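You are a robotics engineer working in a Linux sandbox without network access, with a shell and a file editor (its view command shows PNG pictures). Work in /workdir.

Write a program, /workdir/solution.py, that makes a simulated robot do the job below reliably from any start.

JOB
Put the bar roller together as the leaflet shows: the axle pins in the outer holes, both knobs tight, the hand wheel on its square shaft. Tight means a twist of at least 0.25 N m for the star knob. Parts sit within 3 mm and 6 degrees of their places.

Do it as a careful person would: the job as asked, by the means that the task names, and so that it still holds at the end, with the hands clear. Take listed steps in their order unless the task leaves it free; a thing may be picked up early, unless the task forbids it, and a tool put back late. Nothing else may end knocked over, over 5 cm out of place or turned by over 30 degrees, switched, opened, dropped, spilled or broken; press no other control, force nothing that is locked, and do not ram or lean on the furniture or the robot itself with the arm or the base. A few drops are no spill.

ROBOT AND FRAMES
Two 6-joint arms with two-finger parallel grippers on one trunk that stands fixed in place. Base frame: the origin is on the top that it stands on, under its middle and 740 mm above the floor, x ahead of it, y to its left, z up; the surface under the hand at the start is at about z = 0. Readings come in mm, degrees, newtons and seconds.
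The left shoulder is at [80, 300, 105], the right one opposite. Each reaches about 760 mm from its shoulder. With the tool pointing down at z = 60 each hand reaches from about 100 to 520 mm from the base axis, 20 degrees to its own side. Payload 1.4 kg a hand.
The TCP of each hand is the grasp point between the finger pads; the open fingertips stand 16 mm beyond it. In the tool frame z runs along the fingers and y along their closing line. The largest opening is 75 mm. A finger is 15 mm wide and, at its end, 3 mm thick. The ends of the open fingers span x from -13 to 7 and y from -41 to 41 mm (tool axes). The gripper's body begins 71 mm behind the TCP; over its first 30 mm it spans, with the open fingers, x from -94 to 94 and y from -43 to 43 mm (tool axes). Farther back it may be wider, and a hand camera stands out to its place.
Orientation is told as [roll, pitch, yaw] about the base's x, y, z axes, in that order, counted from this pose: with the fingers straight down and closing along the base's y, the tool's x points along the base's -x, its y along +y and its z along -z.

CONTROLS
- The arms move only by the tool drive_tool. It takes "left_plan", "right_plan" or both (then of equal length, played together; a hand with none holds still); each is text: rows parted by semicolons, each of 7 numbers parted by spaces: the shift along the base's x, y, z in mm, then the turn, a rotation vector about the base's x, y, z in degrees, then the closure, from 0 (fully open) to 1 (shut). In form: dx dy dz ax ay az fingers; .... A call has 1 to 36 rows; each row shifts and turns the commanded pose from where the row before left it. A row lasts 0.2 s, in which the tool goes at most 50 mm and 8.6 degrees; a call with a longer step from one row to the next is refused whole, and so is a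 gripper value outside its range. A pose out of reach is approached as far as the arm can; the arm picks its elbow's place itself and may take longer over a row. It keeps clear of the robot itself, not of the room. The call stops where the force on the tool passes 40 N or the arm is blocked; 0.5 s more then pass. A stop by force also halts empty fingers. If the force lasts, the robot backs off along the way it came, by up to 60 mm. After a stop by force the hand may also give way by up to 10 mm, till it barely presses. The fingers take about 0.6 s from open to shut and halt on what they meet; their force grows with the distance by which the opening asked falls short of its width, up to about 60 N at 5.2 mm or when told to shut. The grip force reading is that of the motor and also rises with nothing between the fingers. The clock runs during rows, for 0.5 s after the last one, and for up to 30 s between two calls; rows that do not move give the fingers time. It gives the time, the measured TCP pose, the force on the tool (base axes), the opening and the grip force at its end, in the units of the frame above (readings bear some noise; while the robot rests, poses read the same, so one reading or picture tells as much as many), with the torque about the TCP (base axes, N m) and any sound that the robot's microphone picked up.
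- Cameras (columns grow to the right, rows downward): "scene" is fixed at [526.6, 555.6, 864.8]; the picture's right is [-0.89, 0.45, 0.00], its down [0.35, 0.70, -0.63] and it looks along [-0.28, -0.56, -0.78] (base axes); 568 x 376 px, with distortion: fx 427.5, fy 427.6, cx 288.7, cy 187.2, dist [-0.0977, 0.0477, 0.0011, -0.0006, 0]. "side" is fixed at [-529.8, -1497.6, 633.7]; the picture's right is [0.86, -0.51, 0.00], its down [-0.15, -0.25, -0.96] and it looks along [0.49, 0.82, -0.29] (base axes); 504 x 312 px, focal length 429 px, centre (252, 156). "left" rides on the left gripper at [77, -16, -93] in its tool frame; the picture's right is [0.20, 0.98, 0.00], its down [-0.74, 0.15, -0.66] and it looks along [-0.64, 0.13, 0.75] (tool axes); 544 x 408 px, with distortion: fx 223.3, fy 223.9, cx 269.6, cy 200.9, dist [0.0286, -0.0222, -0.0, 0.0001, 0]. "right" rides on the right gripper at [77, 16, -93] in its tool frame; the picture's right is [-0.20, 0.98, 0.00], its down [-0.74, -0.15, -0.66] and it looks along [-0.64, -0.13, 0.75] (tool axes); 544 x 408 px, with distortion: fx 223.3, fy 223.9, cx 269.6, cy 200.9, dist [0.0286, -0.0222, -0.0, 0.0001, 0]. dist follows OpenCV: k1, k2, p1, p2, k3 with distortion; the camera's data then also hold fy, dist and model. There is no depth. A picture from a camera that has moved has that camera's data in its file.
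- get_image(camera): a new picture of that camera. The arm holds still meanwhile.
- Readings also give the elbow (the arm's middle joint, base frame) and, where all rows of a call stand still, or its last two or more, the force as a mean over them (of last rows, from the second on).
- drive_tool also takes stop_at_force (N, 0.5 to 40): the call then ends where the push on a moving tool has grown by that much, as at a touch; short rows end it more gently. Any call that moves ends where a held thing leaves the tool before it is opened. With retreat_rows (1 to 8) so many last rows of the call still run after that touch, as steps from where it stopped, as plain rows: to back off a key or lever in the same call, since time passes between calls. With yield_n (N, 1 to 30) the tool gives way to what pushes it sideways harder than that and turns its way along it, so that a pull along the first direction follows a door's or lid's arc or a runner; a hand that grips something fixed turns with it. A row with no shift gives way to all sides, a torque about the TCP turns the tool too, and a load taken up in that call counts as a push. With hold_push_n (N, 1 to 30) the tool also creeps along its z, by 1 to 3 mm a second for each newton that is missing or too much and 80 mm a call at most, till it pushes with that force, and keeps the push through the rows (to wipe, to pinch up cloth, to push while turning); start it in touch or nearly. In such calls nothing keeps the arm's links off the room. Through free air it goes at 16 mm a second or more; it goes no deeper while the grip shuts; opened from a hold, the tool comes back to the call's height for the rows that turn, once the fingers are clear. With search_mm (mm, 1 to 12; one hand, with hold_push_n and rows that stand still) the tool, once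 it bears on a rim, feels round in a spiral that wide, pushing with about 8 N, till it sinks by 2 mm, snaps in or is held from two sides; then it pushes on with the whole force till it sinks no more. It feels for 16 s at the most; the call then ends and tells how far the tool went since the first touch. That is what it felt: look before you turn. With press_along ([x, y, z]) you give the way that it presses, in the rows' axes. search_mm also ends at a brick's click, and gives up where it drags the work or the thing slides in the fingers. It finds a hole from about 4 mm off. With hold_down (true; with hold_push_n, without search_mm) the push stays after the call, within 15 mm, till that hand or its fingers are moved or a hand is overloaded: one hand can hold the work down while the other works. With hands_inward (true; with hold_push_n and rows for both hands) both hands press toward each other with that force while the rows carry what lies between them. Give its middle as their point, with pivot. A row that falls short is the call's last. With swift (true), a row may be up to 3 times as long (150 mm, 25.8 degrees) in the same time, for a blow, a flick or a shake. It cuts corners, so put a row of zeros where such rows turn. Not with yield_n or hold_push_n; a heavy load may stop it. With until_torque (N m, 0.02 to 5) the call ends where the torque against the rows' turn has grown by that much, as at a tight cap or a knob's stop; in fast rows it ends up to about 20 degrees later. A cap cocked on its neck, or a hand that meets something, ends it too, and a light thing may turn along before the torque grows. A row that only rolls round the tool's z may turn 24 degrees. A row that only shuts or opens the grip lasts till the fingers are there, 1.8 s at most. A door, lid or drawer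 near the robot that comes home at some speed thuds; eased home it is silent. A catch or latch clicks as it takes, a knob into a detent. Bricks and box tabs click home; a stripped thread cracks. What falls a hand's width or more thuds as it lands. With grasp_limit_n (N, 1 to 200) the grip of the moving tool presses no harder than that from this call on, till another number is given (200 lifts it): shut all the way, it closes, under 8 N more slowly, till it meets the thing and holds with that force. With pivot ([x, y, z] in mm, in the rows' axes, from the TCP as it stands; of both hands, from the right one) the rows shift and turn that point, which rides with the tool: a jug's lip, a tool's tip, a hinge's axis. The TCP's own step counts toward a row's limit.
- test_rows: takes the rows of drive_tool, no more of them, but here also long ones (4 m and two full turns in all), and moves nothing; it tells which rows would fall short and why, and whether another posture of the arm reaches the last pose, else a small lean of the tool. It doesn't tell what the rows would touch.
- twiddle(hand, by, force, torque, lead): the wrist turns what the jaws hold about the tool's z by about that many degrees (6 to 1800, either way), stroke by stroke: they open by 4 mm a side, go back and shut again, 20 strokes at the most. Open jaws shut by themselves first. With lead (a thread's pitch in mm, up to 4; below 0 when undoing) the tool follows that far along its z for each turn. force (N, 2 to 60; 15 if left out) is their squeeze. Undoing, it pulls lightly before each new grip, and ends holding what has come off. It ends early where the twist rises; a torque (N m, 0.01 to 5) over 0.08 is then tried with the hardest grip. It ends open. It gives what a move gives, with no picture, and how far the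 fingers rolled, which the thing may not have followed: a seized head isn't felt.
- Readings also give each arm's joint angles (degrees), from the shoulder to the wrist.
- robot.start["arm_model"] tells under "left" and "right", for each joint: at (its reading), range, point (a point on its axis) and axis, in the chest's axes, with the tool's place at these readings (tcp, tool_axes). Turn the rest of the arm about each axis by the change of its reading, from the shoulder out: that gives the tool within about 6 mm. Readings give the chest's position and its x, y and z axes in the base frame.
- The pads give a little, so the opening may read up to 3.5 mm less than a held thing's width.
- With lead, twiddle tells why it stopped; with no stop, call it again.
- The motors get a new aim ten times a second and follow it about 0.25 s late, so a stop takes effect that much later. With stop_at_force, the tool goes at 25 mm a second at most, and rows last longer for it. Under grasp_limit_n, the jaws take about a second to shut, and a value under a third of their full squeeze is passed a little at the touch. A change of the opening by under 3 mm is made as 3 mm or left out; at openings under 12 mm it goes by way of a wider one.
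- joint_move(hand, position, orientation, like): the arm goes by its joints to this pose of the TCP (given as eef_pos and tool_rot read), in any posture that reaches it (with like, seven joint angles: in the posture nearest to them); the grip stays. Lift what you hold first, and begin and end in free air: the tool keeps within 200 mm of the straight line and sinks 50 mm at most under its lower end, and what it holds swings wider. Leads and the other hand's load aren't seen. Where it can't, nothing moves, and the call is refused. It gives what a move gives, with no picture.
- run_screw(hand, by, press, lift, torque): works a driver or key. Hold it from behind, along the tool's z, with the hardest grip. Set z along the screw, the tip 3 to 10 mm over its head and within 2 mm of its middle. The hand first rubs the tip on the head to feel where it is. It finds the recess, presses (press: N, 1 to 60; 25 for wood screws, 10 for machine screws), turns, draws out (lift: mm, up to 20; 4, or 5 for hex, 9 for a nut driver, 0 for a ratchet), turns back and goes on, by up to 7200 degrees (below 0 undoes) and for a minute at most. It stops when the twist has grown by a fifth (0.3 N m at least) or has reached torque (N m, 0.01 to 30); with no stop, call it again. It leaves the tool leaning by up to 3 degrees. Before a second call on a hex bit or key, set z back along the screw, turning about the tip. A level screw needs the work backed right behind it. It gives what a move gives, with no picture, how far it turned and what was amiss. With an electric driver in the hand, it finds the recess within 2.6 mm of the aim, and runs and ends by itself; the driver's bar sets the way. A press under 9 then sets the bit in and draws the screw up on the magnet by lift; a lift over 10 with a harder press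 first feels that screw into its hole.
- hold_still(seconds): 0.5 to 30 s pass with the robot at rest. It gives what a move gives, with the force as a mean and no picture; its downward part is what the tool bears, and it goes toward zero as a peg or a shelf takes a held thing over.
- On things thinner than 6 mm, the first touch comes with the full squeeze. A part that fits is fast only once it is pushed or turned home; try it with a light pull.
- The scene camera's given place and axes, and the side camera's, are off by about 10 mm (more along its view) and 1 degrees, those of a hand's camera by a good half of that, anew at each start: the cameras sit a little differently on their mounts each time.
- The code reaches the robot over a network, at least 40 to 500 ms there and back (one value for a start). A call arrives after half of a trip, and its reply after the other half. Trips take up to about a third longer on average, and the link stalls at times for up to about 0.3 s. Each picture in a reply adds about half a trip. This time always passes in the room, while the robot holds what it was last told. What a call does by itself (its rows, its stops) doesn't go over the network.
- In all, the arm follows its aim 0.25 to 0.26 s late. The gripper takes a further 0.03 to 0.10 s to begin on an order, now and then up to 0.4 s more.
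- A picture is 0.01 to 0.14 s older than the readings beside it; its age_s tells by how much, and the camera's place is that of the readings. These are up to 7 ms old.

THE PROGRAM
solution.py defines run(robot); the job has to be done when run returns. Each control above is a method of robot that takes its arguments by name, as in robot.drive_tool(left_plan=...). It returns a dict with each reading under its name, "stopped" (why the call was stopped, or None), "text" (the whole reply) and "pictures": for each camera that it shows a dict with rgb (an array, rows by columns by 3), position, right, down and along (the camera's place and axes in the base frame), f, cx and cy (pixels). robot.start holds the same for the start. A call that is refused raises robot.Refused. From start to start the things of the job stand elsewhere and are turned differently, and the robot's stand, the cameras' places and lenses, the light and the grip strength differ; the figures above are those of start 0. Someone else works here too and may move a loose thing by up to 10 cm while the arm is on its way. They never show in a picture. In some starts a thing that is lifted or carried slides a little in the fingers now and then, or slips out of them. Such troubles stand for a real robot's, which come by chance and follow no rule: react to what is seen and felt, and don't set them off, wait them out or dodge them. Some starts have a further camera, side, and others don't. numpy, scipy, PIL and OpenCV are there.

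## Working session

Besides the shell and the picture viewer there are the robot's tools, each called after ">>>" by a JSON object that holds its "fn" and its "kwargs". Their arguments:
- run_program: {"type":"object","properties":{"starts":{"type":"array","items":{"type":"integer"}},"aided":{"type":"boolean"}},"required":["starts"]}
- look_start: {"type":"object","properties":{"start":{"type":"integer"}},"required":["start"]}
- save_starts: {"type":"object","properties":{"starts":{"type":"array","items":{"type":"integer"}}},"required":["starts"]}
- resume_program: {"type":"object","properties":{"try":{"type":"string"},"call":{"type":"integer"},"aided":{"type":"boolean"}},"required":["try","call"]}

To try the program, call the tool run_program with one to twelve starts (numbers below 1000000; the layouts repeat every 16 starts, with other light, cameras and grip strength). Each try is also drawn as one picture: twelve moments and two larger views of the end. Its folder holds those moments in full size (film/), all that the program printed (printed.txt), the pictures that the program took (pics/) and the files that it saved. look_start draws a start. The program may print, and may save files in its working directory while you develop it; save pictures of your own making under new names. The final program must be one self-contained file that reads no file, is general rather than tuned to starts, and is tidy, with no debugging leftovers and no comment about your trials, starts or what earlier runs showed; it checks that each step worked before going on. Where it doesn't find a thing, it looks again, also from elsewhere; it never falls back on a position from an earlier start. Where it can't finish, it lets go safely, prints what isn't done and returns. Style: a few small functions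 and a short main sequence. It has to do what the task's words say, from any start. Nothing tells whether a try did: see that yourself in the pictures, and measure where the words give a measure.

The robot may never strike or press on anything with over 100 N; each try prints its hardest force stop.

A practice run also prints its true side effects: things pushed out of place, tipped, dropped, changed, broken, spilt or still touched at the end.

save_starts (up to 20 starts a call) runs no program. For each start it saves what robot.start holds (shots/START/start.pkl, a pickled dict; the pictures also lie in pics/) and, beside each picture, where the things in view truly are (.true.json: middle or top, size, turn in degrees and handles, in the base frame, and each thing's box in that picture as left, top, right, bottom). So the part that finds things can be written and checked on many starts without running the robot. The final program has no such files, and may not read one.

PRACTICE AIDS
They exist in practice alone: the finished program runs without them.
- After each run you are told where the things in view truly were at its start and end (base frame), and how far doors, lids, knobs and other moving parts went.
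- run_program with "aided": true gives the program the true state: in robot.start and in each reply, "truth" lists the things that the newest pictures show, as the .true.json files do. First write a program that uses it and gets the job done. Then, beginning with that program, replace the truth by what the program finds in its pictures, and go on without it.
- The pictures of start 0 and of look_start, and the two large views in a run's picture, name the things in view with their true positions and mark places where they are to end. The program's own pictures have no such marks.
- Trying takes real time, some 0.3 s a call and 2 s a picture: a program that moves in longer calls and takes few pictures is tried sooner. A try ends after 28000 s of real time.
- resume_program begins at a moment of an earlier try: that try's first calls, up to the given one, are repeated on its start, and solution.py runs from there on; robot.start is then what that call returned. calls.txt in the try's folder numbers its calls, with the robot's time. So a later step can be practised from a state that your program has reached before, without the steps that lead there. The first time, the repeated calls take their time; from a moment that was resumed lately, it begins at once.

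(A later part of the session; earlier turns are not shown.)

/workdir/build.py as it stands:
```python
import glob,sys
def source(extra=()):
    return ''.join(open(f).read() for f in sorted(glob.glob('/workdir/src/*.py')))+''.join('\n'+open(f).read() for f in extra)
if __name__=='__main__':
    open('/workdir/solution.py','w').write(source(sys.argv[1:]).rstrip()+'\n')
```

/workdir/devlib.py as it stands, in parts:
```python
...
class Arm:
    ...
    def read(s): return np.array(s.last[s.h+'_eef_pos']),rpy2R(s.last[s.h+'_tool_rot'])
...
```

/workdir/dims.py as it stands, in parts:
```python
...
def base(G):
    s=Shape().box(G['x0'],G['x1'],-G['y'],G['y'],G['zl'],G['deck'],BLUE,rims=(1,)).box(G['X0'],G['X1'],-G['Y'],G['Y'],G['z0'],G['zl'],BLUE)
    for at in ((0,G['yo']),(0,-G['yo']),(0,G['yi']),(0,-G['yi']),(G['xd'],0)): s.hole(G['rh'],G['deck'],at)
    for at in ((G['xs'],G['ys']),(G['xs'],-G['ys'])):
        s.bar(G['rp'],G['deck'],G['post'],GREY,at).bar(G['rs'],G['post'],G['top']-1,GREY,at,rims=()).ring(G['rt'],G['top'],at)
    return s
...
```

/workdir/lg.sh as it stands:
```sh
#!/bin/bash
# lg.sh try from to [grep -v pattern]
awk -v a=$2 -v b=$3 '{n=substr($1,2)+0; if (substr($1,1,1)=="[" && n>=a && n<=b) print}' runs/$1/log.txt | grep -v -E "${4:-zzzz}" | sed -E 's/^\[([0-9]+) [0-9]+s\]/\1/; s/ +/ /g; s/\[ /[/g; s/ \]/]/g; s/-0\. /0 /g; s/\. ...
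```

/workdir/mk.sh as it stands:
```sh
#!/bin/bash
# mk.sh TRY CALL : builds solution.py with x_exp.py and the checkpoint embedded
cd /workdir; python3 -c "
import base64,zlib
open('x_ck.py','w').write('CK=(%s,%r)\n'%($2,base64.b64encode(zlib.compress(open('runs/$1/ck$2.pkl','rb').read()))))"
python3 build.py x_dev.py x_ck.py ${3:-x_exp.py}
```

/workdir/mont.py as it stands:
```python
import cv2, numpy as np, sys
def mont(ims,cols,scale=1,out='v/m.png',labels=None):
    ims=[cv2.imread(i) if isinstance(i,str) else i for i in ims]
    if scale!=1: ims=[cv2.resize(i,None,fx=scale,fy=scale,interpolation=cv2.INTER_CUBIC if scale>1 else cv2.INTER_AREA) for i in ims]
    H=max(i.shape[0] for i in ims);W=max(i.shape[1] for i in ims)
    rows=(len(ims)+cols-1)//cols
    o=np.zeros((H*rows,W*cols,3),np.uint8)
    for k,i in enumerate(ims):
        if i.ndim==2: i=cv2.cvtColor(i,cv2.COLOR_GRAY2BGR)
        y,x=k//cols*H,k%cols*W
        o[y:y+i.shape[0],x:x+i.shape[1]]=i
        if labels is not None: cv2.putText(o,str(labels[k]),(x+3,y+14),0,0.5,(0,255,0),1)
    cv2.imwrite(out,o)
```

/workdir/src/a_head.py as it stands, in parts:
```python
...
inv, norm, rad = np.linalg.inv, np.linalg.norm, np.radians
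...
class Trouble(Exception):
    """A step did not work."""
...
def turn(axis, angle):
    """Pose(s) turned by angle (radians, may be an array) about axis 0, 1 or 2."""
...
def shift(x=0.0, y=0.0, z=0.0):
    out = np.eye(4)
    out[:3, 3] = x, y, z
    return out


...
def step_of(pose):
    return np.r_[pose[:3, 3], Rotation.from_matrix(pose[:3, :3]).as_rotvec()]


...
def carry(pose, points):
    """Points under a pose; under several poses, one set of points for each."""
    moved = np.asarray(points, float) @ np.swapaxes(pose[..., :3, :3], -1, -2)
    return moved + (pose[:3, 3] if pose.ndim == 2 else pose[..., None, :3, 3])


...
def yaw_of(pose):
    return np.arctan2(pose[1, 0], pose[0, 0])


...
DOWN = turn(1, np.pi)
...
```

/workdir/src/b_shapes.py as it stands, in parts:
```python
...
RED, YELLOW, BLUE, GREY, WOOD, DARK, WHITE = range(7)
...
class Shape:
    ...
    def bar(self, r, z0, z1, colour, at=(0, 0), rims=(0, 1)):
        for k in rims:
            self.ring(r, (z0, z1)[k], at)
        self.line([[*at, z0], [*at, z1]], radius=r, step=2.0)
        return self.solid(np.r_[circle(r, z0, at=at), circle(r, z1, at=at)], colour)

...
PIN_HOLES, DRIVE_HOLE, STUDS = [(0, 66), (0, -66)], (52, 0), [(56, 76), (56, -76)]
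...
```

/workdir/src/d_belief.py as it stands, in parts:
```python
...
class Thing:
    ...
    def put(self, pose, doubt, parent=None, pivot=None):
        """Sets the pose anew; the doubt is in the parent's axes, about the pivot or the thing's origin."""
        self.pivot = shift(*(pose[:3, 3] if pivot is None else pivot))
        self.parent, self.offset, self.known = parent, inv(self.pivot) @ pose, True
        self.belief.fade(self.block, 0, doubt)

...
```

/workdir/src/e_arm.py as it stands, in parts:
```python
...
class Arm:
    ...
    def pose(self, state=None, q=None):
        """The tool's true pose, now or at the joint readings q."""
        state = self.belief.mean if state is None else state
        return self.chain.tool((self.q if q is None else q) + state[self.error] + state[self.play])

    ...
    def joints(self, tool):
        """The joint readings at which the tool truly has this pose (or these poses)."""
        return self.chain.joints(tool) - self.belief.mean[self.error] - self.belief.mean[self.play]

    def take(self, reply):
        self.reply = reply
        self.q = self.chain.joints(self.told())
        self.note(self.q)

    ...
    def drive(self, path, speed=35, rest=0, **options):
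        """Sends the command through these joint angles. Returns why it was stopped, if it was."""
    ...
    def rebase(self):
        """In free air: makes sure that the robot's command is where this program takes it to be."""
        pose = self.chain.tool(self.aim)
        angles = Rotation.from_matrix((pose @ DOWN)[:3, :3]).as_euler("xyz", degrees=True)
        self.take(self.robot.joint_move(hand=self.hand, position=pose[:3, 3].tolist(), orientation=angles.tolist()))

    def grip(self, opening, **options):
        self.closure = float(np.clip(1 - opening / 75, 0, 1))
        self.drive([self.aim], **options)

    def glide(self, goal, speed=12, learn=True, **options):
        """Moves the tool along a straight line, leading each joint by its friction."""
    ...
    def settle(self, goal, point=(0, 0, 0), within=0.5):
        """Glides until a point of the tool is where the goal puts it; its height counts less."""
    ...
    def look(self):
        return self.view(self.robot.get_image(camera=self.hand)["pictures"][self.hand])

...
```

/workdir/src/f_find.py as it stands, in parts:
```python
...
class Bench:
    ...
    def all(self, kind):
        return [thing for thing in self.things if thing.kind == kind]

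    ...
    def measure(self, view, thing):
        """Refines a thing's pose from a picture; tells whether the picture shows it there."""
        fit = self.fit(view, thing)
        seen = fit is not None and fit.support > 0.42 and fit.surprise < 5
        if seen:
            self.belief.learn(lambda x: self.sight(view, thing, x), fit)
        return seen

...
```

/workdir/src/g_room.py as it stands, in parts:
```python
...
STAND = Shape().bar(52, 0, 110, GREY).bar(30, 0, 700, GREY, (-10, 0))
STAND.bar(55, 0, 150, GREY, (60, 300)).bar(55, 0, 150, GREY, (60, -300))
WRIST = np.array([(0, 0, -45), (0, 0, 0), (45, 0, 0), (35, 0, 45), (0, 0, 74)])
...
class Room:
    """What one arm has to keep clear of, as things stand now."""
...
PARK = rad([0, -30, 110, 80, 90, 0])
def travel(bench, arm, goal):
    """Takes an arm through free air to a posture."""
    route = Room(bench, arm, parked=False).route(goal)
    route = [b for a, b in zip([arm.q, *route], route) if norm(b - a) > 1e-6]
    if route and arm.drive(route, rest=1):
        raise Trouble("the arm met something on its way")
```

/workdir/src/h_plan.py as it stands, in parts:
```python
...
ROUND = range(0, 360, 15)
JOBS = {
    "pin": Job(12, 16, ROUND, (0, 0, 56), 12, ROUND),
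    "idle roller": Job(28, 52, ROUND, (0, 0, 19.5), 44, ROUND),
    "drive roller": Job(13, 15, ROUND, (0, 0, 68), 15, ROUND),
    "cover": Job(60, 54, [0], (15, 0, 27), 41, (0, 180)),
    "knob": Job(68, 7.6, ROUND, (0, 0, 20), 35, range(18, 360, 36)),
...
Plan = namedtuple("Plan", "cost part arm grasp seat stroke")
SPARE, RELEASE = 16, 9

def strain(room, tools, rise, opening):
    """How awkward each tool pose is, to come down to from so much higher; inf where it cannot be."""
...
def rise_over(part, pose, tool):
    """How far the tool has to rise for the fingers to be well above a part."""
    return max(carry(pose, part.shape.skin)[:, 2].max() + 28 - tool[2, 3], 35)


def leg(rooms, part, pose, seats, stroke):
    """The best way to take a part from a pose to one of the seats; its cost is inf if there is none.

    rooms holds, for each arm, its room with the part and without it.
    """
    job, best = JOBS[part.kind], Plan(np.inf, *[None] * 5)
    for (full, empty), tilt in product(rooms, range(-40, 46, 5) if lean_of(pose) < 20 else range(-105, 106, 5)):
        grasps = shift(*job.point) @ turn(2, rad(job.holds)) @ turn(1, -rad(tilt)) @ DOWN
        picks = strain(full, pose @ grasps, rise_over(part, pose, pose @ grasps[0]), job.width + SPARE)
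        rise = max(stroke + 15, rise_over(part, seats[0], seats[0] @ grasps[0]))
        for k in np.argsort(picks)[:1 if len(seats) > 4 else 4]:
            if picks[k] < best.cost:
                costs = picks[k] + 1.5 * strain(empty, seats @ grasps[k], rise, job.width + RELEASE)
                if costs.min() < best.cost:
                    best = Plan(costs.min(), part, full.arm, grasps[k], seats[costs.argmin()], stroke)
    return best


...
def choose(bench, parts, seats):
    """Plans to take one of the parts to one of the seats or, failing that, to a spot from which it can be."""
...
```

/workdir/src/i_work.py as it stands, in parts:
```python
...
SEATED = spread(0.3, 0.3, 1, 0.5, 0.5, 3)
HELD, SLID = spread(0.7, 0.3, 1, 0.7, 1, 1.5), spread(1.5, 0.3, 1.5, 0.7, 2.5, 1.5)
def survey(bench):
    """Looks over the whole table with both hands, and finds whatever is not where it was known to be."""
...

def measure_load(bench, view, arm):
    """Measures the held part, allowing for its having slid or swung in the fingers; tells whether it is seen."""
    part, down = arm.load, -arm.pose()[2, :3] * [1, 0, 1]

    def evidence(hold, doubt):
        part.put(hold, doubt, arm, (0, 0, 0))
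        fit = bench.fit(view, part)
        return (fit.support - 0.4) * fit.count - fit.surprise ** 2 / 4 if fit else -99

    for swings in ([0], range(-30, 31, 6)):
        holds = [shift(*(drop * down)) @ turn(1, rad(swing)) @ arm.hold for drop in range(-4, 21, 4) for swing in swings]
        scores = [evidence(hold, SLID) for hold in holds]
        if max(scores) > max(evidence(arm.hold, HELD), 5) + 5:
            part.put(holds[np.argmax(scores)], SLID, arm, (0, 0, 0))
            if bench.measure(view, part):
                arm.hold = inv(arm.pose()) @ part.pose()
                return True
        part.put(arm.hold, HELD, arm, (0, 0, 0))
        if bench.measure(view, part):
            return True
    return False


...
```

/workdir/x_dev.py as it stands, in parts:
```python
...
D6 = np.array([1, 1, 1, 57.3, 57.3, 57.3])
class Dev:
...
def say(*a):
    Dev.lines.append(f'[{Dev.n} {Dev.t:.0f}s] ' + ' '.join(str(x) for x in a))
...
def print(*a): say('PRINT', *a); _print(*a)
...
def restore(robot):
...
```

```bash
cd /workdir; ./lg.sh 016_start11 0 600 "grip|drive roller|knob B" | sed 's/(\[467.*-79.0, 0), //' | cut -c1-200; grep -A8 -E "^right_opening" runs/016_start11/log.txt | head -40
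```

```text
484 glide [0.5 0.7 2.5] [0.4 -0.5 -0.1] F [-1.4, -1.4, -2.8] 
485 TRUTH [([372.0, -156.0, 86.0], 111.0, 0)]
486 glide [0.8 0.1 0.8] [0.3 -0.3 0.2] F [-3.2, -2.3, -0.9] L
488 glide [-0.5 0.7 -0.2] [0 -0.1 -1.1] F [0.9, 0.0, 1.0] 
488 stroke 0 None [-0.5 0.4 0 0.6 -0.4 143.] [0.26, -0.09, 0.13] [0.9, 0.0, 1.0] 35.4
491 glide [0.5 1.5 3.2] [0.3 -0.4 0.2] F [8.2, 3.4, 1.6] 
492 TRUTH [([372.0, -156.0, 86.0], -32.0, 0)]
494 glide [-0.5 0.4 2.4] [-0.1 -0.4 -0.9] F [3.9, 2.5, 1.3] 
494 stroke 1 None [-0.2 0 0.4 0.7 -0.3 142.5] [-0.03, 0.08, 0.13] [3.9, 2.5, 1.3] 35.0
497 glide [1.7 0.6 2.8] [0.5 -0.2 0.3] F [7.2, 3.3, 2.3] 
498 TRUTH [([372.0, -156.0, 85.0], -174.0, 0)]
499 glide [1.3 0.7 2.5] [0.4 -0.2 0.2] F [4.8, 2.0, 0.1] L
500 glide [0.6 0.6 -2.] [-0.2 0.2 -0.] F [-3.8, -3.0, -0.8] L
502 glide [-0.4 0.1 -3.] [0 -0.1 -0.6] F [4.1, 2.3, -0.8] 
502 stroke 2 None [0.6 -0.4 0.1 0.3 -0.8 143.4] [0.24, -0.13, 0.1] [4.1, 2.3, -0.8] 35.0
505 glide [-0.1 -0.5 1.1] [-0.4 -0.1 0.5] F [8.3, 2.6, 1.2] 
506 TRUTH [([372.0, -156.0, 85.0], 44.0, 0)]
507 glide [-0.6 -0.4 1.] [-0.2 -0.1 0.1] F [3.0, 0.4, 0.6] L
509 glide [-0.6 0.5 1.2] [-0.4 -0.6 -0.3] F [7.5, 3.3, 2.0] 
509 stroke 3 None [-0.7 0.8 -0.1 0.8 -0.7 143.8] [-0.37, 0.45, 0.11] [7.5, 3.3, 2.0] 34.9
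512 glide [0.8 -0.7 0.2] [0.2 -0.1 0.2] F [-1.1, 0.5, -1.0] 
513 TRUTH [([372.0, -156.0, 84.0], -99.0, 0)]
514 glide [0.1 -0.5 0.5] [0 -0.1 0.1] F [6.3, 3.4, 0.5] L
516 glide [-1.2 1.6 0.1] [-0.3 -0.3 -0.6] F [5.9, 3.7, 1.3] 
516 stroke 4 None [-2.6 0.3 0.6 0.2 -0.6 143.4] [-0.02, 0.09, 0.09] [5.9, 3.7, 1.3] 34.7
519 glide [0.6 0.8 0.6] [0.3 -0.2 0.4] F [8.9, 4.0, 2.7] 
520 TRUTH [([372.0, -156.0, 84.0], 120.0, 0)]
521 glide [-0.7 -0.7 0.7] [-0.2 0.1 0.] F [7.9, 3.7, 2.2] L
523 glide [-0.8 1.2 0.7] [-0.5 -0.2 -0.1] F [7.3, 4.2, 1.8] 
523 stroke 5 None [-1.9 0.3 -0.2 0 -0.8 144.] [-0.52, 0.59, 0.13] [7.3, 4.2, 1.8] 34.4
526 glide [1.2 0.5 0.5] [0.1 -0.2 0.2] F [4.7, 1.9, 1.1] 
527 TRUTH [([372.0, -156.0, 83.0], -23.0, 0)]
528 glide [0 0.6 0.2] [0.1 -0.2 0.3] F [2.3, -0.1, 0.8] L
530 glide [-0.4 0.3 -0.2] [-0.2 -0.7 -0.] F [6.7, 3.4, 2.3] 
530 stroke 6 None [0.2 -0.1 0.2 1.1 -0.4 143.8] [-0.46, 0.4, 0.1] [6.7, 3.4, 2.3] 34.2
533 glide [-0.6 0.7 -0.3] [0 0.1 0.4] F [2.0, 0.4, -0.1] 
534 TRUTH [([372.0, -156.0, 83.0], -166.0, 0)]
536 glide [-0.6 0.9 -0.6] [-0.3 0 -0.2] F [7.6, 3.2, 2.0] 
536 stroke 7 None [-1 -0.2 0.4 -0.4 -0.7 143.8] [-0.02, 0.36, 0.12] [7.6, 3.2, 2.0] 34.2
539 glide [0.2 -0.4 0.] [0 0 0.5] F [-0.3, -1.1, -0.5] 
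540 TRUTH [([372.0, -156.0, 82.0], 51.0, 0)]
541 glide [0.6 0.1 0.3] [0.1 0 0.2] F [2.1, 0.5, 0.1] L
543 glide [-0.1 0.4 -0.6] [0 -0.8 -0.8] F [3.2, 1.9, 1.4] 
543 stroke 8 None [0.1 0.3 1 1 -0.4 143.1] [0.22, -0.49, -0.01] [3.2, 1.9, 1.4] 34.2
546 glide [0.1 0.4 -0.9] [0.2 0 0.3] F [1.2, -0.4, -0.3] 
547 TRUTH [([372.0, -156.0, 82.0], -92.0, 0)]
549 glide [-0.6 1 -1.4] [0.1 -0.2 -0.2] F [6.0, 2.4, 0.2] 
549 stroke 9 None [-1.8 0.3 1.1 0 -0.1 143.3] [-0.09, 0.33, 0.09] [6.0, 2.4, 0.2] 34.2
552 glide [0.6 1.2 0.1] [0 0 0.2] F [9.1, 3.0, 2.1] 
553 TRUTH [([372.0, -156.0, 81.0], 124.0, 0)]
555 glide [-0.4 0.4 -0.9] [0.1 -0.3 -0.1] F [7.0, 2.5, 2.1] 
555 stroke 10 None [-0.5 -0.2 0.4 0.3 -0.3 143.5] [-0.04, 0.4, 0.08] [7.0, 2.5, 2.1] 34.2
558 glide [0.6 0.7 0.] [0 0.1 0.3] F [5.5, 2.3, 0.7] 
559 TRUTH [([372.0, -156.0, 81.0], -20.0, 0)]
561 glide [-0.6 0.6 -0.6] [0.1 -0.1 -0.3] F [4.1, 0.3, 1.5] 
561 stroke 11 None [-0.7 0.1 0.7 0.1 -0.4 143.7] [0.01, 0.19, 0.1] [4.1, 0.3, 1.5] 34.2
564 glide [0.2 1.7 0.2] [-0.1 0 0.4] F [5.9, 2.9, 2.1] 
565 TRUTH [([372.0, -156.0, 80.0], -164.0, 0)]
567 glide [-0.1 0.1 -0.7] [0 -0.1 -0.1] F [6.3, 3.3, 1.4] 
567 stroke 12 None [0.4 -0.3 0.9 0 -0.3 143.8] [-0.18, 0.38, 0.11] [6.3, 3.3, 1.4] 34.2
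570 glide [-0.1 1.9 -0.7] [-0.1 -0.2 0.4] F [6.8, 2.8, 1.3] 
571 TRUTH [([372.0, -156.0, 80.0], 52.0, 0)]
573 glide [0.4 -0.6 -1.] [0.2 -0.4 -0.2] F [5.9, 1.5, 1.2] 
573 stroke 13 None [2 -0.9 0.6 0.6 -0.2 143.6] [0.08, 0.29, 0.12] [5.9, 1.5, 1.2] 34.2
576 glide [1.4 0.7 -0.3] [0.1 0 0.2] F [4.9, 4.4, 1.5] 
577 TRUTH [([372.0, -156.0, 79.0], -92.0, 0)]
578 glide [1.4 0.9 0.2] [0.3 0 0.1] F [6.8, 3.9, 1.9] L
579 glide [-0.4 -1.5 0.7] [0.1 0.2 0.1] F [4.7, 3.5, 1.1] L
580 glide [2.5 2 -0.2] [0.2 0.1 -0.2] F [-2.9, -1.2, -0.2] L
581 glide [0.9 -0.5 -1.2] [0.1 0.2 0.3] F [8.3, 3.3, 1.3] L
583 !! drive_tool ['stopped in row 8 (right hand): the torque grew by the amount asked; the commanded pose is now the measured one']
583 glide [-0.4 0.4 -0.5] [0.6 0.6 -108.8] F [2.4, 1.4, 0.7] 
583 stroke 14 stopped in row 8 (right hand): the torque grew by the amount asked; the commanded pose is now the measured one [-0.3 0.6 0 -0.3 0.8 34.9] [-0.07, -0.06, -0.07] [2.4, 1.4, 0.7] 
583 bow: [189.1, -236.0, 338.0]
583 STEP STOP
586 glide [-0.4 -1.3 1.3] [0.1 0 -0.6] F [1.0, 0.6, -0.9] 
587 knob ok 0.85/1.9/88 B[56.1 -76 66.9 0.1 0.1 -55.7] TRUE 372 -156 z68 t0 y-127
587 TRUTH [([372.0, -156.0, 79.0], -127.0, 0)]
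588 glide [-0.6 -1.5 0.7] [0 0.2 -0.3] F [-1.6, -2.3, -1.0] L
589 glide [0.5 0 -0.6] [-0.1 0.1 -0.4] F [-6.2, -5.2, -2.0] L
591 !! drive_tool ['stopped in row 3 (right hand): the torque grew by the amount asked; the commanded pose is now the measured one']
591 glide [0.4 -1.4 -0.4] [0.5 0.7 -140.8] F [2.3, 2.3, 2.1] 
591 stroke 15 stopped in row 3 (right hand): the torque grew by the amount asked; the commanded pose is now the measured one [1.5 -0.4 -0.2 -0.2 0.4 3.6] [-0.23, -0.33, -0.11] [2.3, 2.3, 2.1
591 bow: [172.0, -237.9, 346.1]
591 STEP STOP
594 TRUTH [([372.0, -156.0, 79.0], -131.0, 0)]
594 STEP END
594 PRINT calls 594 sim 792 s cpu 6 s
```

```bash
cd /workdir && cat > x_exp.py <<'E'
def ky():
    r = Dev.calls[-1][3]
    return [(x['centre'][2], x['yaw']) for x in r.get('truth') or [] if x['name'] == 'star knob' and x['centre'][2] > 50]
def experiment(robot):
    b = restore(robot); arm = b.arms[1]
    p0 = arm.pose()
    def step(a):
        r = robot.drive_tool(right_plan=f'0 0 0 0 0 {a} 1; 0 0 0 0 0 0 1; 0 0 0 0 0 0 1'); arm.take(r); t = r['right_torque']
        arm.look()
        say(a, 'turned %.1f' % (step_of(inv(p0) @ arm.pose()) * D6)[5], t, r['right_contact_force'], arm.opening, ky(), [l for l in r['text'].split('\n') if 'sound' in l or 'stop' in l])
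    for k in range(14): step(-3)
    for k in range(22): step(3)
E
./mk.sh 016_start11 583
```

```text
(no output)
```

>>> {"fn": "resume_program", "kwargs": {"try": "016_start11", "call": 583, "aided": true}}

```text
start 11: the program ran to its end; ended at 827 s after 72 calls; force stops 0; side effects: roll knob1 is still touched; picture: runs/017_start11/film.png
truly, at the start (base frame, mm): axle pin middle [246.0, 244.0, 39.0], turned -114.0 degrees; idle roller middle [457.0, -22.0, 15.0], turned -144.0 degrees; axle pin middle [228.0, 203.0, 39.0], turned -114.0 degrees; idle roller middle [343.0, 126.0, 15.0], turned 176.0 degrees; drive roller middle [182.0, -16.0, 51.0], turned -36.0 degrees; cover plate middle [261.0, -393.0, 15.0], turned -122.0 degrees; hand wheel middle [469.0, -312.0, 14.0], turned 178.0 degrees; star knob middle [467.0, -105.0, 11.0], turned -79.0 degrees; star knob middle [424.0, -198.0, 11.0], turned -151.0 degrees; axle block middle [220.0, 185.0, 11.0], turned -114.0 degrees; leaflet middle [606.0, 40.0, 133.0], turned -90.0 degrees
truly, at the end (base frame, mm): axle pin middle [316.0, -146.0, 46.0], turned -76.0 degrees; idle roller middle [316.0, -146.0, 43.0], turned -97.0 degrees; axle pin middle [316.0, -14.0, 46.0], turned -166.0 degrees; idle roller middle [315.0, -13.0, 43.0], turned 178.0 degrees; drive roller middle [368.0, -80.0, 64.0], turned 61.0 degrees; cover plate middle [343.0, -79.0, 75.0], turned -90.0 degrees; hand wheel middle [469.0, -312.0, 14.0], turned 178.0 degrees; star knob middle [467.0, -105.0, 11.0], turned -79.0 degrees; star knob middle [372.0, -156.0, 79.0], turned -107.0 degrees; axle block middle [220.0, 185.0, 11.0], turned -114.0 degrees; leaflet middle [606.0, 40.0, 133.0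], turned -90.0 degrees
calls 655 sim 827 s cpu 0 s
```

```bash
cd /workdir && ./lg.sh 017_start11 0 700 "!!"
```

```text
585 -3 turned 0.5 [-0.04, 0.05, 0.26] [-0.5, 0.3, 0.2] 34.2 [(79.0, -128.0)] []
587 -3 turned 1.7 [-0.02, 0.2, 0.47] [-0.9, -1.6, 0.0] 34.2 [(79.0, -129.0)] []
589 -3 turned 4.0 [0.03, 0.05, 0.57] [-3.3, -1.3, 0.8] 34.2 [(79.0, -131.0)] []
591 -3 turned 6.5 [0.0, 0.14, 0.58] [-1.1, -0.5, 0.8] 34.2 [(79.0, -133.0)] []
593 -3 turned 9.2 [-0.17, -0.07, 0.66] [-3.7, -1.9, 0.8] 34.2 [(79.0, -136.0)] []
595 -3 turned 11.7 [-0.14, 0.0, 0.7] [-2.9, -0.3, 0.2] 34.2 [(79.0, -138.0)] []
597 -3 turned 14.3 [-0.12, -0.01, 0.82] [-3.5, -0.3, -0.6] 34.2 [(79.0, -141.0)] []
599 -3 turned 17.0 [-0.21, 0.08, 0.85] [-3.8, 0.0, -0.3] 34.2 [(79.0, -144.0)] []
601 -3 turned 19.2 [-0.34, 0.03, 0.98] [-5.0, -0.6, 0.5] 34.2 [(79.0, -146.0)] []
603 -3 turned 21.5 [-0.31, -0.07, 1.1] [-3.4, 0.1, 0.3] 34.2 [(79.0, -147.0)] []
605 -3 turned 24.1 [-0.11, 0.11, 1.16] [0.4, 1.5, 1.0] 34.4 [(79.0, -150.0)] []
607 -3 turned 26.7 [-0.35, 0.0, 1.31] [7.2, 4.8, 3.6] 34.4 [(79.0, -152.0)] []
609 -3 turned 29.3 [-0.48, 0.0, 1.25] [4.8, 3.7, 2.2] 34.6 [(79.0, -154.0)] []
611 -3 turned 31.6 [-0.2, -0.02, 1.38] [3.6, 2.5, 1.6] 34.6 [(79.0, -155.0)] []
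613 3 turned 31.9 [-0.54, 0.04, 0.98] [4.2, 3.9, 1.9] 34.6 [(79.0, -156.0)] []
615 3 turned 31.8 [-0.12, 0.0, 0.44] [2.7, 2.6, 1.5] 34.7 [(79.0, -156.0)] []
617 3 turned 31.6 [-0.38, 0.02, 0.25] [-0.5, 1.5, -0.3] 34.6 [(79.0, -156.0)] []
619 3 turned 31.1 [0.04, -0.03, -0.24] [0.3, 1.0, 0.5] 34.6 [(79.0, -156.0)] []
621 3 turned 29.3 [-0.41, -0.12, -0.35] [-3.7, 0.9, -0.1] 34.4 [(79.0, -156.0)] []
623 3 turned 27.8 [-0.17, -0.26, -0.57] [-6.0, -1.1, 0.6] 34.2 [(79.0, -155.0)] []
625 3 turned 26.4 [-0.26, -0.04, -0.82] [-3.1, 0.0, 0.2] 34.2 [(79.0, -155.0)] []
627 3 turned 25.0 [-0.06, -0.03, -0.98] [-2.7, -0.7, 0.3] 34.2 [(79.0, -155.0)] []
629 3 turned 22.7 [-0.2, -0.28, -1.09] [-3.1, -0.4, 0.9] 34.2 [(79.0, -153.0)] []
631 3 turned 18.9 [-0.13, -0.21, -0.99] [-1.4, 0.9, 0.1] 34.2 [(79.0, -149.0)] []
633 3 turned 15.4 [-0.03, -0.01, -0.91] [-6.4, -2.6, 0.4] 34.2 [(79.0, -146.0)] []
635 3 turned 11.7 [-0.24, -0.33, -0.81] [-1.3, -0.1, 0.6] 34.4 [(79.0, -142.0)] []
637 3 turned 8.1 [-0.16, -0.56, -0.73] [-1.0, 0.3, 0.7] 34.4 [(79.0, -138.0)] []
639 3 turned 4.7 [-0.09, -0.66, -0.63] [-1.3, 0.8, -0.3] 34.4 [(79.0, -135.0)] []
641 3 turned 1.2 [0.08, -0.53, -0.55] [0.1, 0.7, -0.3] 34.4 [(79.0, -132.0)] []
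643 3 turned -2.7 [0.1, -0.6, -0.37] [0.3, 0.5, 0.2] 34.4 [(79.0, -128.0)] []
645 3 turned -6.6 [-0.02, -0.22, -0.34] [4.1, 1.7, 3.5] 34.4 [(79.0, -124.0)] []
647 3 turned -9.5 [0.07, -0.53, -0.29] [2.8, 1.0, 1.0] 34.4 [(79.0, -121.0)] []
649 3 turned -12.9 [-0.06, -0.18, -0.27] [2.6, 2.8, 1.4] 34.4 [(79.0, -117.0)] []
651 3 turned -15.9 [0.14, -0.55, -0.2] [1.0, 0.8, 0.4] 34.4 [(79.0, -114.0)] []
653 3 turned -19.7 [0.03, -0.02, -0.18] [5.4, 2.6, 2.7] 34.4 [(79.0, -111.0)] []
655 3 turned -22.8 [0.12, -0.22, -0.16] [2.6, 2.1, 2.1] 34.2 [(79.0, -107.0)] []
655 STEP END
655 PRINT calls 655 sim 827 s cpu 0 s
```

```bash
cd /workdir && python3 - <<'E'
def sub(f,a,b):
    s=open(f).read(); assert s.count(a)==1,(f,a,s.count(a)); open(f,'w').write(s.replace(a,b))
sub('src/h_plan.py','''                costs = picks[k] + 1.5 * strain(empty, seats @ grasps[k], rise, job.width + RELEASE)
''','''                costs = strain(empty, seats @ grasps[k], rise, job.width + RELEASE)
                if part.kind == "knob" and stroke:
                    costs = np.mean([np.roll(costs, n) for n in range(SWEEP // ROUND.step + 1)], 0)
                costs = picks[k] + 1.5 * costs
''')
sub('src/h_plan.py','SPARE, RELEASE = 16, 9','SPARE, RELEASE, SWEEP = 16, 9, 120')
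sub('src/g_room.py','''STAND.bar(55, 0, 150, GREY, (60, 300)).bar(55, 0, 150, GREY, (60, -300))''','''STAND.bar(42, 0, 150, GREY, (60, 300)).bar(42, 0, 150, GREY, (60, -300))''')
E
(python3 t9.py 0 1 2 3 4 5 6 7 > v/a.txt &  python3 t9.py 8 9 10 11 12 13 14 15 > v/b.txt; wait; cat v/a.txt v/b.txt | sed -E 's/ pi.*\| dr/ dr/')
```

```text
0 dr r1.9 t10 r-2/5 | co r1.4 t10 r-12/37 | kn r1.4 t15 r72/-67 | kn r2.8 t10 r-11/-30 | wh r1.8 t20 r30/-9 3s
1 dr r1.7 t5 r-31/1 | co r2.3 t5 r10/-48 RELAY(145,-478,0°)0s | co r1.6 t10 r-57/33 | kn r1.0 t10 r-60/-98 | kn NONE | wh r0.4 t10 r-16/-13 5s
2 dr l3.5 t20 r67/6 | co r2.5 t10 r-100/38 | kn r1.4 t15 r-1/-64 | kn r2.2 t10 r101/-30 | wh r1.7 t15 r32/-9 3s
3 dr r1.8 t10 r-5/-1 | co r1.3 t10 r-8/30 | kn r1.2 t10 r-59/-59 | kn r3.0 t10 r47/-15 | wh r2.3 t25 r-22/-16 3s
4 dr r2.0 t10 r1/-5 | co r1.2 t10 r-39/108 RELAY(267,-488,30°)1s | co r1.5 t10 r-66/27 | kn r1.2 t15 r82/-77 | kn r3.0 t5 r15/-5 | wh r0.9 t10 r-12/-19 4s
5 dr r2.5 t15 r2/1 | co r5.7 t20 r-20/113 RELAY(272,-252,60°)1s | co r2.4 t20 r-46/50 | kn l1.8 t15 r26/26 | kn r1.5 t15 r78/-82 | wh r1.8 t20 r-64/1 4s
6 dr r2.4 t15 r3/-4 | co r1.9 t15 r-41/44 | kn l1.9 t20 r-11/38 | kn r2.7 t25 r68/-83 | wh r2.4 t25 r-48/-4 3s
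7 dr l2.4 t10 r-3/-3 | co r2.5 t20 r80/50 | kn l1.4 t15 r-44/44 | kn r1.5 t15 r74/-78 | wh r1.8 t20 r-2/2 3s
8 dr NONE | co r3.3 t5 r-114/-42 RELAY(185,-482,0°)0s | co r0.6 t10 r-49/22 | kn r1.4 t10 r-49/-57 | kn NONE | wh r0.7 t10 r-16/-23 10s
9 dr r1.9 t10 r7/6 | co r1.1 t15 r-21/-82 RELAY(408,-427,-120°)1s | co r1.7 t10 r95/23 | kn r0.7 t10 r-10/-79 | kn r1.8 t10 r77/-15 | wh r2.2 t25 r-43/70 4s
10 dr l3.2 t20 r3/5 | co r1.8 t15 r-93/39 | kn r2.1 t15 r-14/-63 | kn r2.1 t5 r22/-14 | wh r1.1 t15 r-34/-8 3s
11 dr r1.9 t10 r-2/5 | co r1.4 t10 r7/37 | kn r2.0 t15 r-57/-73 | kn r2.2 t5 r4/-16 | wh r1.1 t10 r-43/-9 3s
12 dr r1.9 t10 r-6/7 | co r0.8 t10 r-3/-69 RELAY(368,-349,-120°)1s | co r2.0 t15 r109/40 | kn r1.6 t15 r83/-65 | kn r1.2 t10 r-12/-25 | wh r1.2 t15 r-27/-7 4s
13 dr r2.4 t15 r0/6 | co r2.7 t5 r-14/115 RELAY(347,-488,30°)0s | co r1.5 t10 r-59/22 | kn r1.0 t10 r-46/-71 | kn r2.4 t20 r-90/-94 | wh r0.7 t10 r16/-23 4s
14 dr r1.9 t10 r-6/5 | co r1.1 t10 r-32/108 RELAY(312,-354,60°)0s | co r1.7 t15 r-68/38 | kn r1.4 t15 r-86/-67 | kn r2.1 t10 r95/-19 | wh r1.2 t15 r24/-9 3s
15 dr r2.1 t10 r41/6 | co r1.3 t10 r43/23 | kn r1.1 t10 r52/-85 | kn r1.5 t15 r87/-27 | wh r3.2 t35 r30/74 4s
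```

```bash
cd /workdir && ls shots/8/pics shots/9/pics; python3 - <<'E'
import cv2,numpy as np
from mont import mont
ims=[]
for n in (1,8,9):
    im=cv2.imread(f'shots/{n}/pics/000_scene.png'); ims.append(im)
import glob
for n in (1,8,9):
    f=glob.glob(f'shots/{n}/pics/000_side.png')
    if f: ims.append(cv2.resize(cv2.imread(f[0]),(568,376)))
ims=[cv2.resize(i,(568,376)) for i in ims]
mont(ims,3)
E
```

```text
shots/8/pics:
000_left.json
000_left.png
000_left.true.json
000_right.json
000_right.png
000_right.true.json
000_scene.json
000_scene.png
000_scene.true.json
000_side.json
000_side.png
000_side.true.json

shots/9/pics:
000_left.json
000_left.png
000_left.true.json
000_right.json
000_right.png
000_right.true.json
000_scene.json
000_scene.png
000_scene.true.json
000_side.json
000_side.png
000_side.true.json
```

View /workdir/v/m.png

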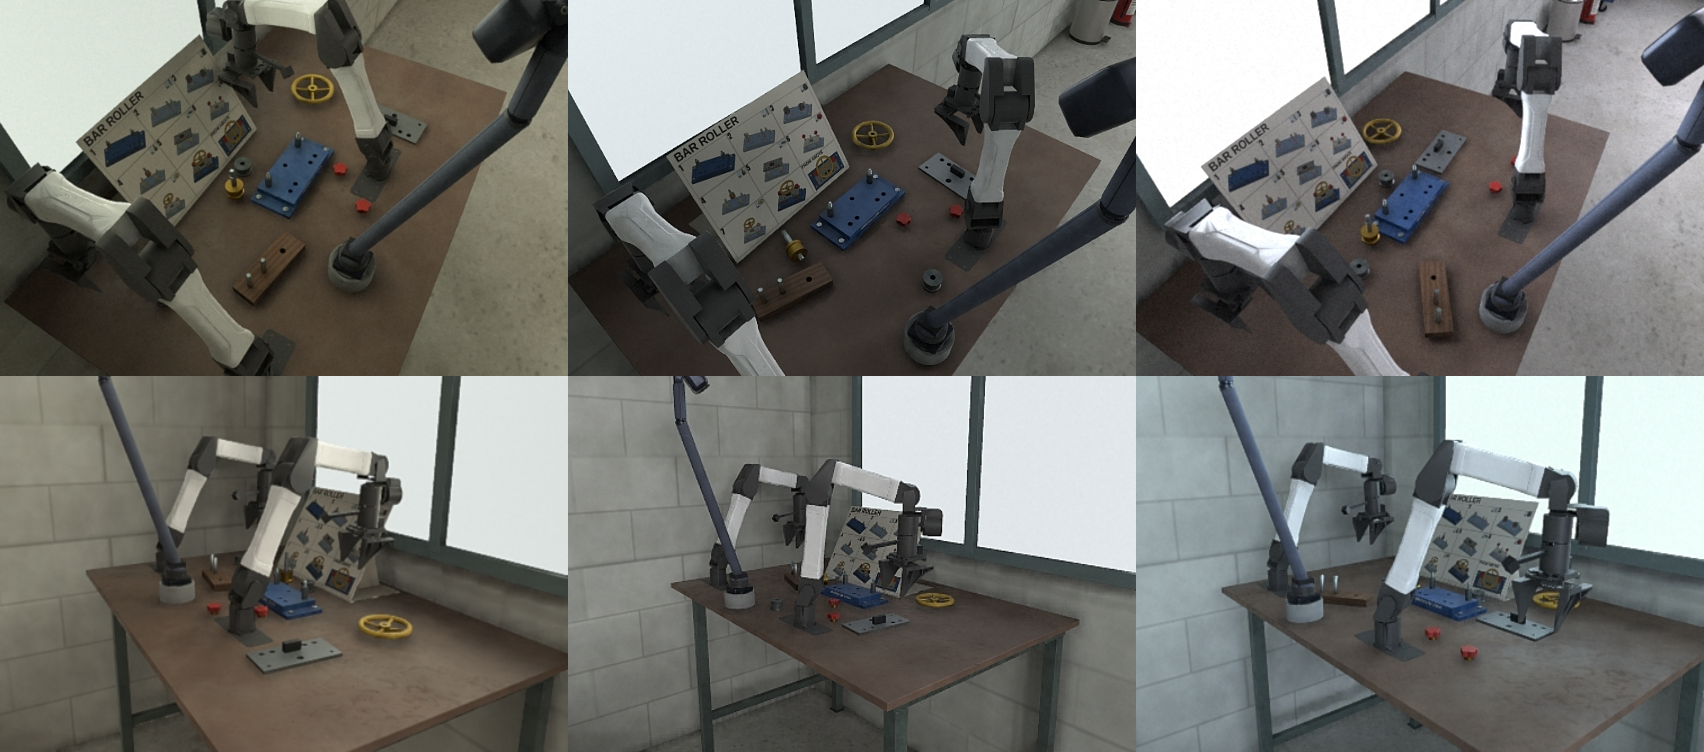

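```bash
cd /workdir && python3 - <<'E'
s=open('src/i_work.py').read()
head=s[:s.index('def measure_load')]
open('src/i_work.py','w').write(head+'''def evidence(bench, view, part, *place):
    """Puts a part at a place, and tells how much the picture speaks for that."""
    part.put(*place)
    fit = bench.fit(view, part)
    return (fit.support - 0.4) * fit.count - fit.surprise ** 2 / 4 if fit else -99


def measure_load(bench, view, arm):
    """Measures the held part, allowing for its having slid or swung in the fingers; tells whether it is seen."""
    part, down, in_hand = arm.load, -arm.pose()[2, :3] * [1, 0, 1], (arm, (0, 0, 0))
    for swings in ([0], range(-30, 31, 6)):
        holds = [shift(*(drop * down)) @ turn(1, rad(swing)) @ arm.hold for drop in range(-4, 21, 4) for swing in swings]
        scores = [evidence(bench, view, part, hold, SLID, *in_hand) for hold in holds]
        if max(scores) > max(evidence(bench, view, part, arm.hold, HELD, *in_hand), 5) + 5:
            part.put(holds[np.argmax(scores)], SLID, *in_hand)
            if bench.measure(view, part):
                arm.hold = inv(arm.pose()) @ part.pose()
                return True
        part.put(arm.hold, HELD, *in_hand)
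        if bench.measure(view, part):
            return True
    return False


def review(bench, arm, part):
    """Takes a picture, and measures the machine and the part in it; tells whether the part was seen."""
    view = arm.look()
    for thing in bench.things:
        if thing is not part and thing.known and (bench.base in (thing, thing.parent) or thing is part.parent):
            bench.measure(view, thing)
    return measure_load(bench, view, arm) if part is arm.load else bench.measure(view, part)


# ---------------------------------------------------------------- handling parts

def take_hold(arm, part):
    job = JOBS[part.kind]
    arm.grip(0)
    if abs(arm.opening - job.width + 1) > 5:
        raise Trouble(f"the fingers missed the {part.kind}")
    held = inv(arm.pose()) @ part.pose()
    arm.load, arm.hold = part, shift(y=-carry(held, job.point)[1]) @ held
    part.put(arm.hold, HELD, arm, (0, 0, 0))


def release(bench, arm, seat, parent, spare=RELEASE):
    """Opens the hand over a seat, which is given in the parent's frame."""
    part = arm.load
    turned = yaw_of(inv(parent.pose() @ seat if parent else seat) @ part.pose())
    part.put(seat @ turn(2, turned), SEATED, parent)
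    arm.load = None
    arm.drive([arm.q])
    arm.grip(JOBS[part.kind].width + spare)


def pick(bench, plan):
    part, arm = plan.part, plan.arm
    grasp = lambda rise: shift(z=rise) @ part.pose() @ plan.grasp
    rise = rise_over(part, part.pose(), grasp(0))
    arm.grip(JOBS[part.kind].width + SPARE)
    travel(bench, arm, arm.joints(grasp(rise)))
    for height in (rise, 0, 0):
        if not review(bench, arm, part):
            raise Trouble(f"the {part.kind} is not where it was")
        arm.settle(grasp(height), within=0.6 + height / 20)
    take_hold(arm, part)
    review(bench, arm, part)
    arm.glide(shift(z=rise) @ arm.pose())
    review(bench, arm, part)


def height_over(bench, part, seat):
    return (inv(bench.base.pose() @ seat) @ part.pose())[2, 3]


def set_in(bench, arm, seat, stroke, slack=2.5):
    """Lowers the held part into its seat step by step; where it meets a rim, lifts it and aims anew."""
    part = arm.load
    height = lambda: height_over(bench, part, seat)
    tool = lambda rise: aside @ bench.base.pose() @ shift(z=rise) @ seat @ inv(part.pose()) @ arm.pose()
    foot = lambda: carry(inv(arm.pose()), part.pose()[:3, 3])
    aside, misses = np.eye(4), 0
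    travel(bench, arm, arm.joints(tool(stroke + 15)))
    for rise in (10, 3, 3):
        review(bench, arm, part)
        arm.settle(tool(stroke + rise), foot())
    while height() > 1:
        before = height()
        arm.glide(tool(max(before - 7, -4)), speed=3, learn=False)
        review(bench, arm, part)
        if before - height() < 1.5:
            if height() < slack:
                break
            misses += 1
            if misses > 12:
                raise Trouble(f"the {part.kind} does not go in")
            aside = shift(*(0.8 * max(misses - 3, 0) ** 0.5 * carry(turn(2, 2.4 * misses), X)))
            rise = height() + 4
            arm.glide(tool(rise), learn=False)
            review(bench, arm, part)
            arm.settle(tool(rise), foot())


def screw_down(bench, plan, seat):
    """Starts the held knob on its stud, and turns it stroke by stroke until the twist holds it still."""
    part, arm = plan.part, plan.arm
    height = lambda: height_over(bench, part, seat)
    tool = lambda angle, rise, grasp: bench.base.pose() @ seat @ shift(z=height() + rise) @ turn(2, -rad(angle)) @ grasp
    for _ in range(4):
        set_in(bench, arm, seat, plan.stroke, plan.stroke + 2.5)
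        arm.glide(tool(SWEEP, -2, inv(arm.hold)), learn=False)
        before = height()
        arm.glide(tool(SWEEP, 7, inv(arm.hold)), learn=False)
        if height() - before < 3:
            break
    else:
        raise Trouble("the knob does not catch its thread")
    for _ in range(30):
        release(bench, arm, seat @ shift(z=height()), bench.base, SPARE)
        arm.glide(tool(0, 0, plan.grasp), learn=False)
        review(bench, arm, part)
        arm.settle(tool(0, 0, plan.grasp), within=1.2)
        take_hold(arm, part)
        before = arm.pose()
        stopped = arm.glide(tool(SWEEP, 0, plan.grasp), learn=False, until_torque=TWIST)
        if stopped and "torque" in stopped and abs(yaw_of(arm.pose() @ inv(before))) < rad(15) and height() < 3:
            return
    raise Trouble("the knob does not get tight")


def let_go(bench, arm, seat, parent):
    part = arm.load
    release(bench, arm, seat, parent)
    review(bench, arm, part)
    arm.glide(shift(z=rise_over(part, part.pose(), arm.pose())) @ arm.pose(), learn=False)
    arm.rebase()
    review(bench, arm, part)


def clear_way(bench, arm):
    for other in bench.arms:
        if other is not arm and norm(other.aim - PARK) > 0.01:
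            travel(bench, other, PARK)


def move(bench, plan):
    arm, seat = plan.arm, inv(bench.base.pose()) @ plan.seat
    clear_way(bench, arm)
    pick(bench, plan)
    if plan.part.kind == "knob" and plan.stroke:
        screw_down(bench, plan, seat)
    else:
        set_in(bench, arm, seat, plan.stroke)
    if plan.stroke:
        let_go(bench, arm, seat, bench.base)
    else:
        let_go(bench, arm, plan.seat, None)


def measure_square(bench):
    """Looks closely at the drive roller's square, and returns its turn on the base."""
    roller, = bench.all("drive roller")
    seat = shift(*DRIVE_HOLE, JOBS[roller.kind].height)
    tools = bench.base.pose() @ seat @ shift(z=125) @ turn(2, rad(ROUND)) @ turn(1, -rad(15)) @ DOWN
    costs = [strain(Room(bench, arm), tools, 5, 75) for arm in bench.arms]
    k, n = np.unravel_index(np.argmin(costs), np.shape(costs))
    arm = bench.arms[k]
    clear_way(bench, arm)
    travel(bench, arm, arm.joints(tools[n]))
    arm.grip(60)
    review(bench, arm, roller)
    view = arm.look()
    poses = seat @ turn(2, rad(range(0, 90, 6)))
    scores = [evidence(bench, view, roller, pose, SEATED, bench.base) for pose in poses]
    print(np.round(scores))
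    roller.put(poses[np.argmax(scores)], SEATED, bench.base)
    bench.measure(view, roller)
    return yaw_of(inv(bench.base.pose()) @ roller.pose())


def install(bench, kind, at):
    for _ in range(8):
        try:
            yaw = measure_square(bench) if kind == "wheel" else 0
            seats = bench.base.pose() @ shift(*at, JOBS[kind].height) @ turn(2, yaw + rad(JOBS[kind].turns))
            plan = choose(bench, [t for t in bench.all(kind) if t.parent is not bench.base], seats)
            move(bench, plan)
            if plan.stroke:
                return
        except Trouble as trouble:
            print(trouble)
            if any(arm.load for arm in bench.arms):
                raise
            survey(bench)
    raise Trouble(f"the {kind} is not in place")


TWIST = 0.5
STEPS = [*(("pin", at) for at in PIN_HOLES), *(("idle roller", at) for at in PIN_HOLES), ("drive roller", DRIVE_HOLE),
         ("cover", (0, 0)), *(("knob", at) for at in STUDS), ("wheel", DRIVE_HOLE)]
''')
E
cat > x_exp.py <<'E'
def experiment(robot):
    b = restore(robot)
    for kind, at in STEPS[6:]: install(b, kind, at)
E
./mk.sh 014_start11 445; ./lg.sh 014_start10 345 363; ./lg.sh 014_start14 375 425
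```

```text
348 plan cover right 1.8 tilt 15 
349 grip right 57 -> 57.1 0.0
350 travel right [-6.1 -25.1 136 65.9 74.6 -96.2] [212.2 -321.8 67.2]
351 cover ok 0.90/3.3/345 [210.7 -334.1 0.1 0.1 0.2 85.] TRUE 230 -305 z0 t0 y-3
352 glide [-1.4 -0.8 -0.7] [-0.3 0.1 0.1] F [-3.0, -0.3, -2.0] L
353 cover ok 0.89/1.9/349 [210.7 -334 0.1 0.1 0.1 85.] TRUE 230 -305 z0 t0 y-3
354 glide [-2.1 0 0.4] [-0.3 0.1 0.1] F [-0.5, -2.8, 2.6] L
355 glide [-1.7 0.6 -1.] [-0.6 -0.2 0.2] F [-3.0, -1.2, -1.8] L
356 glide [0 -0.4 0.8] [0.1 0.3 0.2] F [-0.2, -0.3, -2.2] L
357 cover ok 0.85/2.8/311 [210.5 -334 0.1 0.1 0.1 85.] TRUE 230 -305 z0 t0 y-3
358 glide [-0.8 0.3 1.3] [0.3 -0.3 -0.2] F [0.3, 1.8, 1.7] L
359 glide [0.3 0 0.] [0.1 -0.1 -0.2] F [-0.6, -1.1, 0.3] L
360 grip right 0 -> 41.6 59.0
361 cover ok 0.86/0.4/302 H[21.9 0.2 22.1 -0.1 15.2 0.1] B[-87.9 -251.3 0.5 -0.1 0 86.9] TRUE 231 -305 z0 t0 y-3
362 glide [-7.1 0.3 -4.3] [-1.3 -0.1 0.3] F [-0.1, 1.4, -7.7] L
363 cover ok 0.86/0.9/302 H[21.4 -0.1 22.1 0 15.2 -0.1] B[-94.8 -251 31.6 0.9 0.9 87.1] TRUE 224 -304 z29 t1 y-3
363 PRINT no clear way for the arm
363 Traceback (most recent call last):
363 PRINT <run_path>.Trouble: no clear way for the arm
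363 STEP END
363 PRINT calls 363 sim 444 s cpu 94 s
375 find wheel True [564.2 -314.6 0 0 0 19.8]
375 plan cover right 1.5 tilt 10 RELAY [352.5 -353.1 0 0 0 60.]
376 grip right 57 -> 57.0 0.0
377 travel right [-11.8 1.9 116.2 54.2 83.1 -31.3] [325.8 -359.6 67.]
378 cover NO 0.88/5.3/350 [340.5 -354.2 0 -0.2 0 -159.2] TRUE 311 -363 z0 t0 y111
378 PRINT the cover is not where it was
379 travel left [-7 -1 82 79 88 39.] [362.4 303.6 228.2]
399 travel right [-7 -1 82 79 88 39.] [363.9 -304.6 225.4]
418 find wheel True [563.7 -313.8 0 0 0 19.7]
418 plan cover right 1.5 tilt 10 RELAY [352.5 -353.2 0 0 0 60.]
419 grip right 57 -> 57.0 0.1
420 travel right [-11.7 2.1 116.1 54.3 83.1 -31.3] [325.7 -359.8 67.5]
421 cover NO 0.89/5.2/346 [340.6 -354.2 -0.1 -0.2 0 -159.2] TRUE 311 -363 z0 t0 y111
421 PRINT the cover is not where it was
422 travel left [-7 -1 82 79 88 39.] [362.1 304.4 228.9]
```

>>> {"fn": "resume_program", "kwargs": {"try": "014_start11", "call": 445, "aided": true}}

```text
start 11: the program ran to its end; ended at 1630 s after 715 calls; force stops 0; side effects: none; picture: runs/018_start11/film.png
truly, at the start (base frame, mm): axle pin middle [246.0, 244.0, 39.0], turned -114.0 degrees; idle roller middle [457.0, -22.0, 15.0], turned -144.0 degrees; axle pin middle [228.0, 203.0, 39.0], turned -114.0 degrees; idle roller middle [343.0, 126.0, 15.0], turned 176.0 degrees; drive roller middle [182.0, -16.0, 51.0], turned -36.0 degrees; cover plate middle [261.0, -393.0, 15.0], turned -122.0 degrees; hand wheel middle [469.0, -312.0, 14.0], turned 178.0 degrees; star knob middle [467.0, -105.0, 11.0], turned -79.0 degrees; star knob middle [424.0, -198.0, 11.0], turned -151.0 degrees; axle block middle [220.0, 185.0, 11.0], turned -114.0 degrees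; leaflet middle [606.0, 40.0, 133.0], turned -90.0 degrees
truly, at the end (base frame, mm): axle pin middle [316.0, -146.0, 46.0], turned -76.0 degrees; idle roller middle [316.0, -146.0, 43.0], turned -97.0 degrees; axle pin middle [316.0, -14.0, 46.0], turned -166.0 degrees; idle roller middle [315.0, -13.0, 43.0], turned 178.0 degrees; drive roller middle [368.0, -80.0, 64.0], turned 61.0 degrees; cover plate middle [343.0, -79.0, 75.0], turned -90.0 degrees; hand wheel middle [469.0, -312.0, 14.0], turned 178.0 degrees; star knob middle [372.0, -4.0, 79.0], turned 60.0 degrees; star knob middle [372.0, -156.0, 79.0], turned 33.0 degrees; axle block middle [220.0, 185.0, 11.0], turned -114.0 degrees
[15. 14.  9.  5.  3. 13. 20. 24. 22. 25. 30. 30. 26. 20. 15.]
the wheel is not where it was
[12.  9.  3. -0. -0.  7. 15. 16. 23. 30. 32. 32. 28. 19. 15.]
the wheel is not where it was
[13.  9.  6.  5.  7. 12. 15. 20. 20. 28. 31. 32. 30. 22. 13.]
the wheel cannot be reached
[15. 13.  7.  6.  4. 11. 20. 25. 25. 27. 31. 31. 28. 21. 16.]
the wheel is not where it was
[12. 12.  4.  1.  6. 15. 20. 23. 24. 22. 27. 29. 26. 19. 13.]
the wheel is not where it was
[16. 14.  9.  7.  4.  7. 16. 20. 23. 28. 31. 31. 28. 20. 16.]
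the wheel is not where it was
[15. 13.  8.  5.  3. 10. 15. 20. 22. 28. 31. 31. 27. 18. 12.]
the wheel is not where it was
[22. 18. 14.  7.  3. 16. 24. 28. 28. 31. 33. 33. 30. 23. 22.]
the wheel is not where it was
<run_path>.Trouble: the wheel is not in place
calls 1160 sim 1630 s cpu 123 s
```

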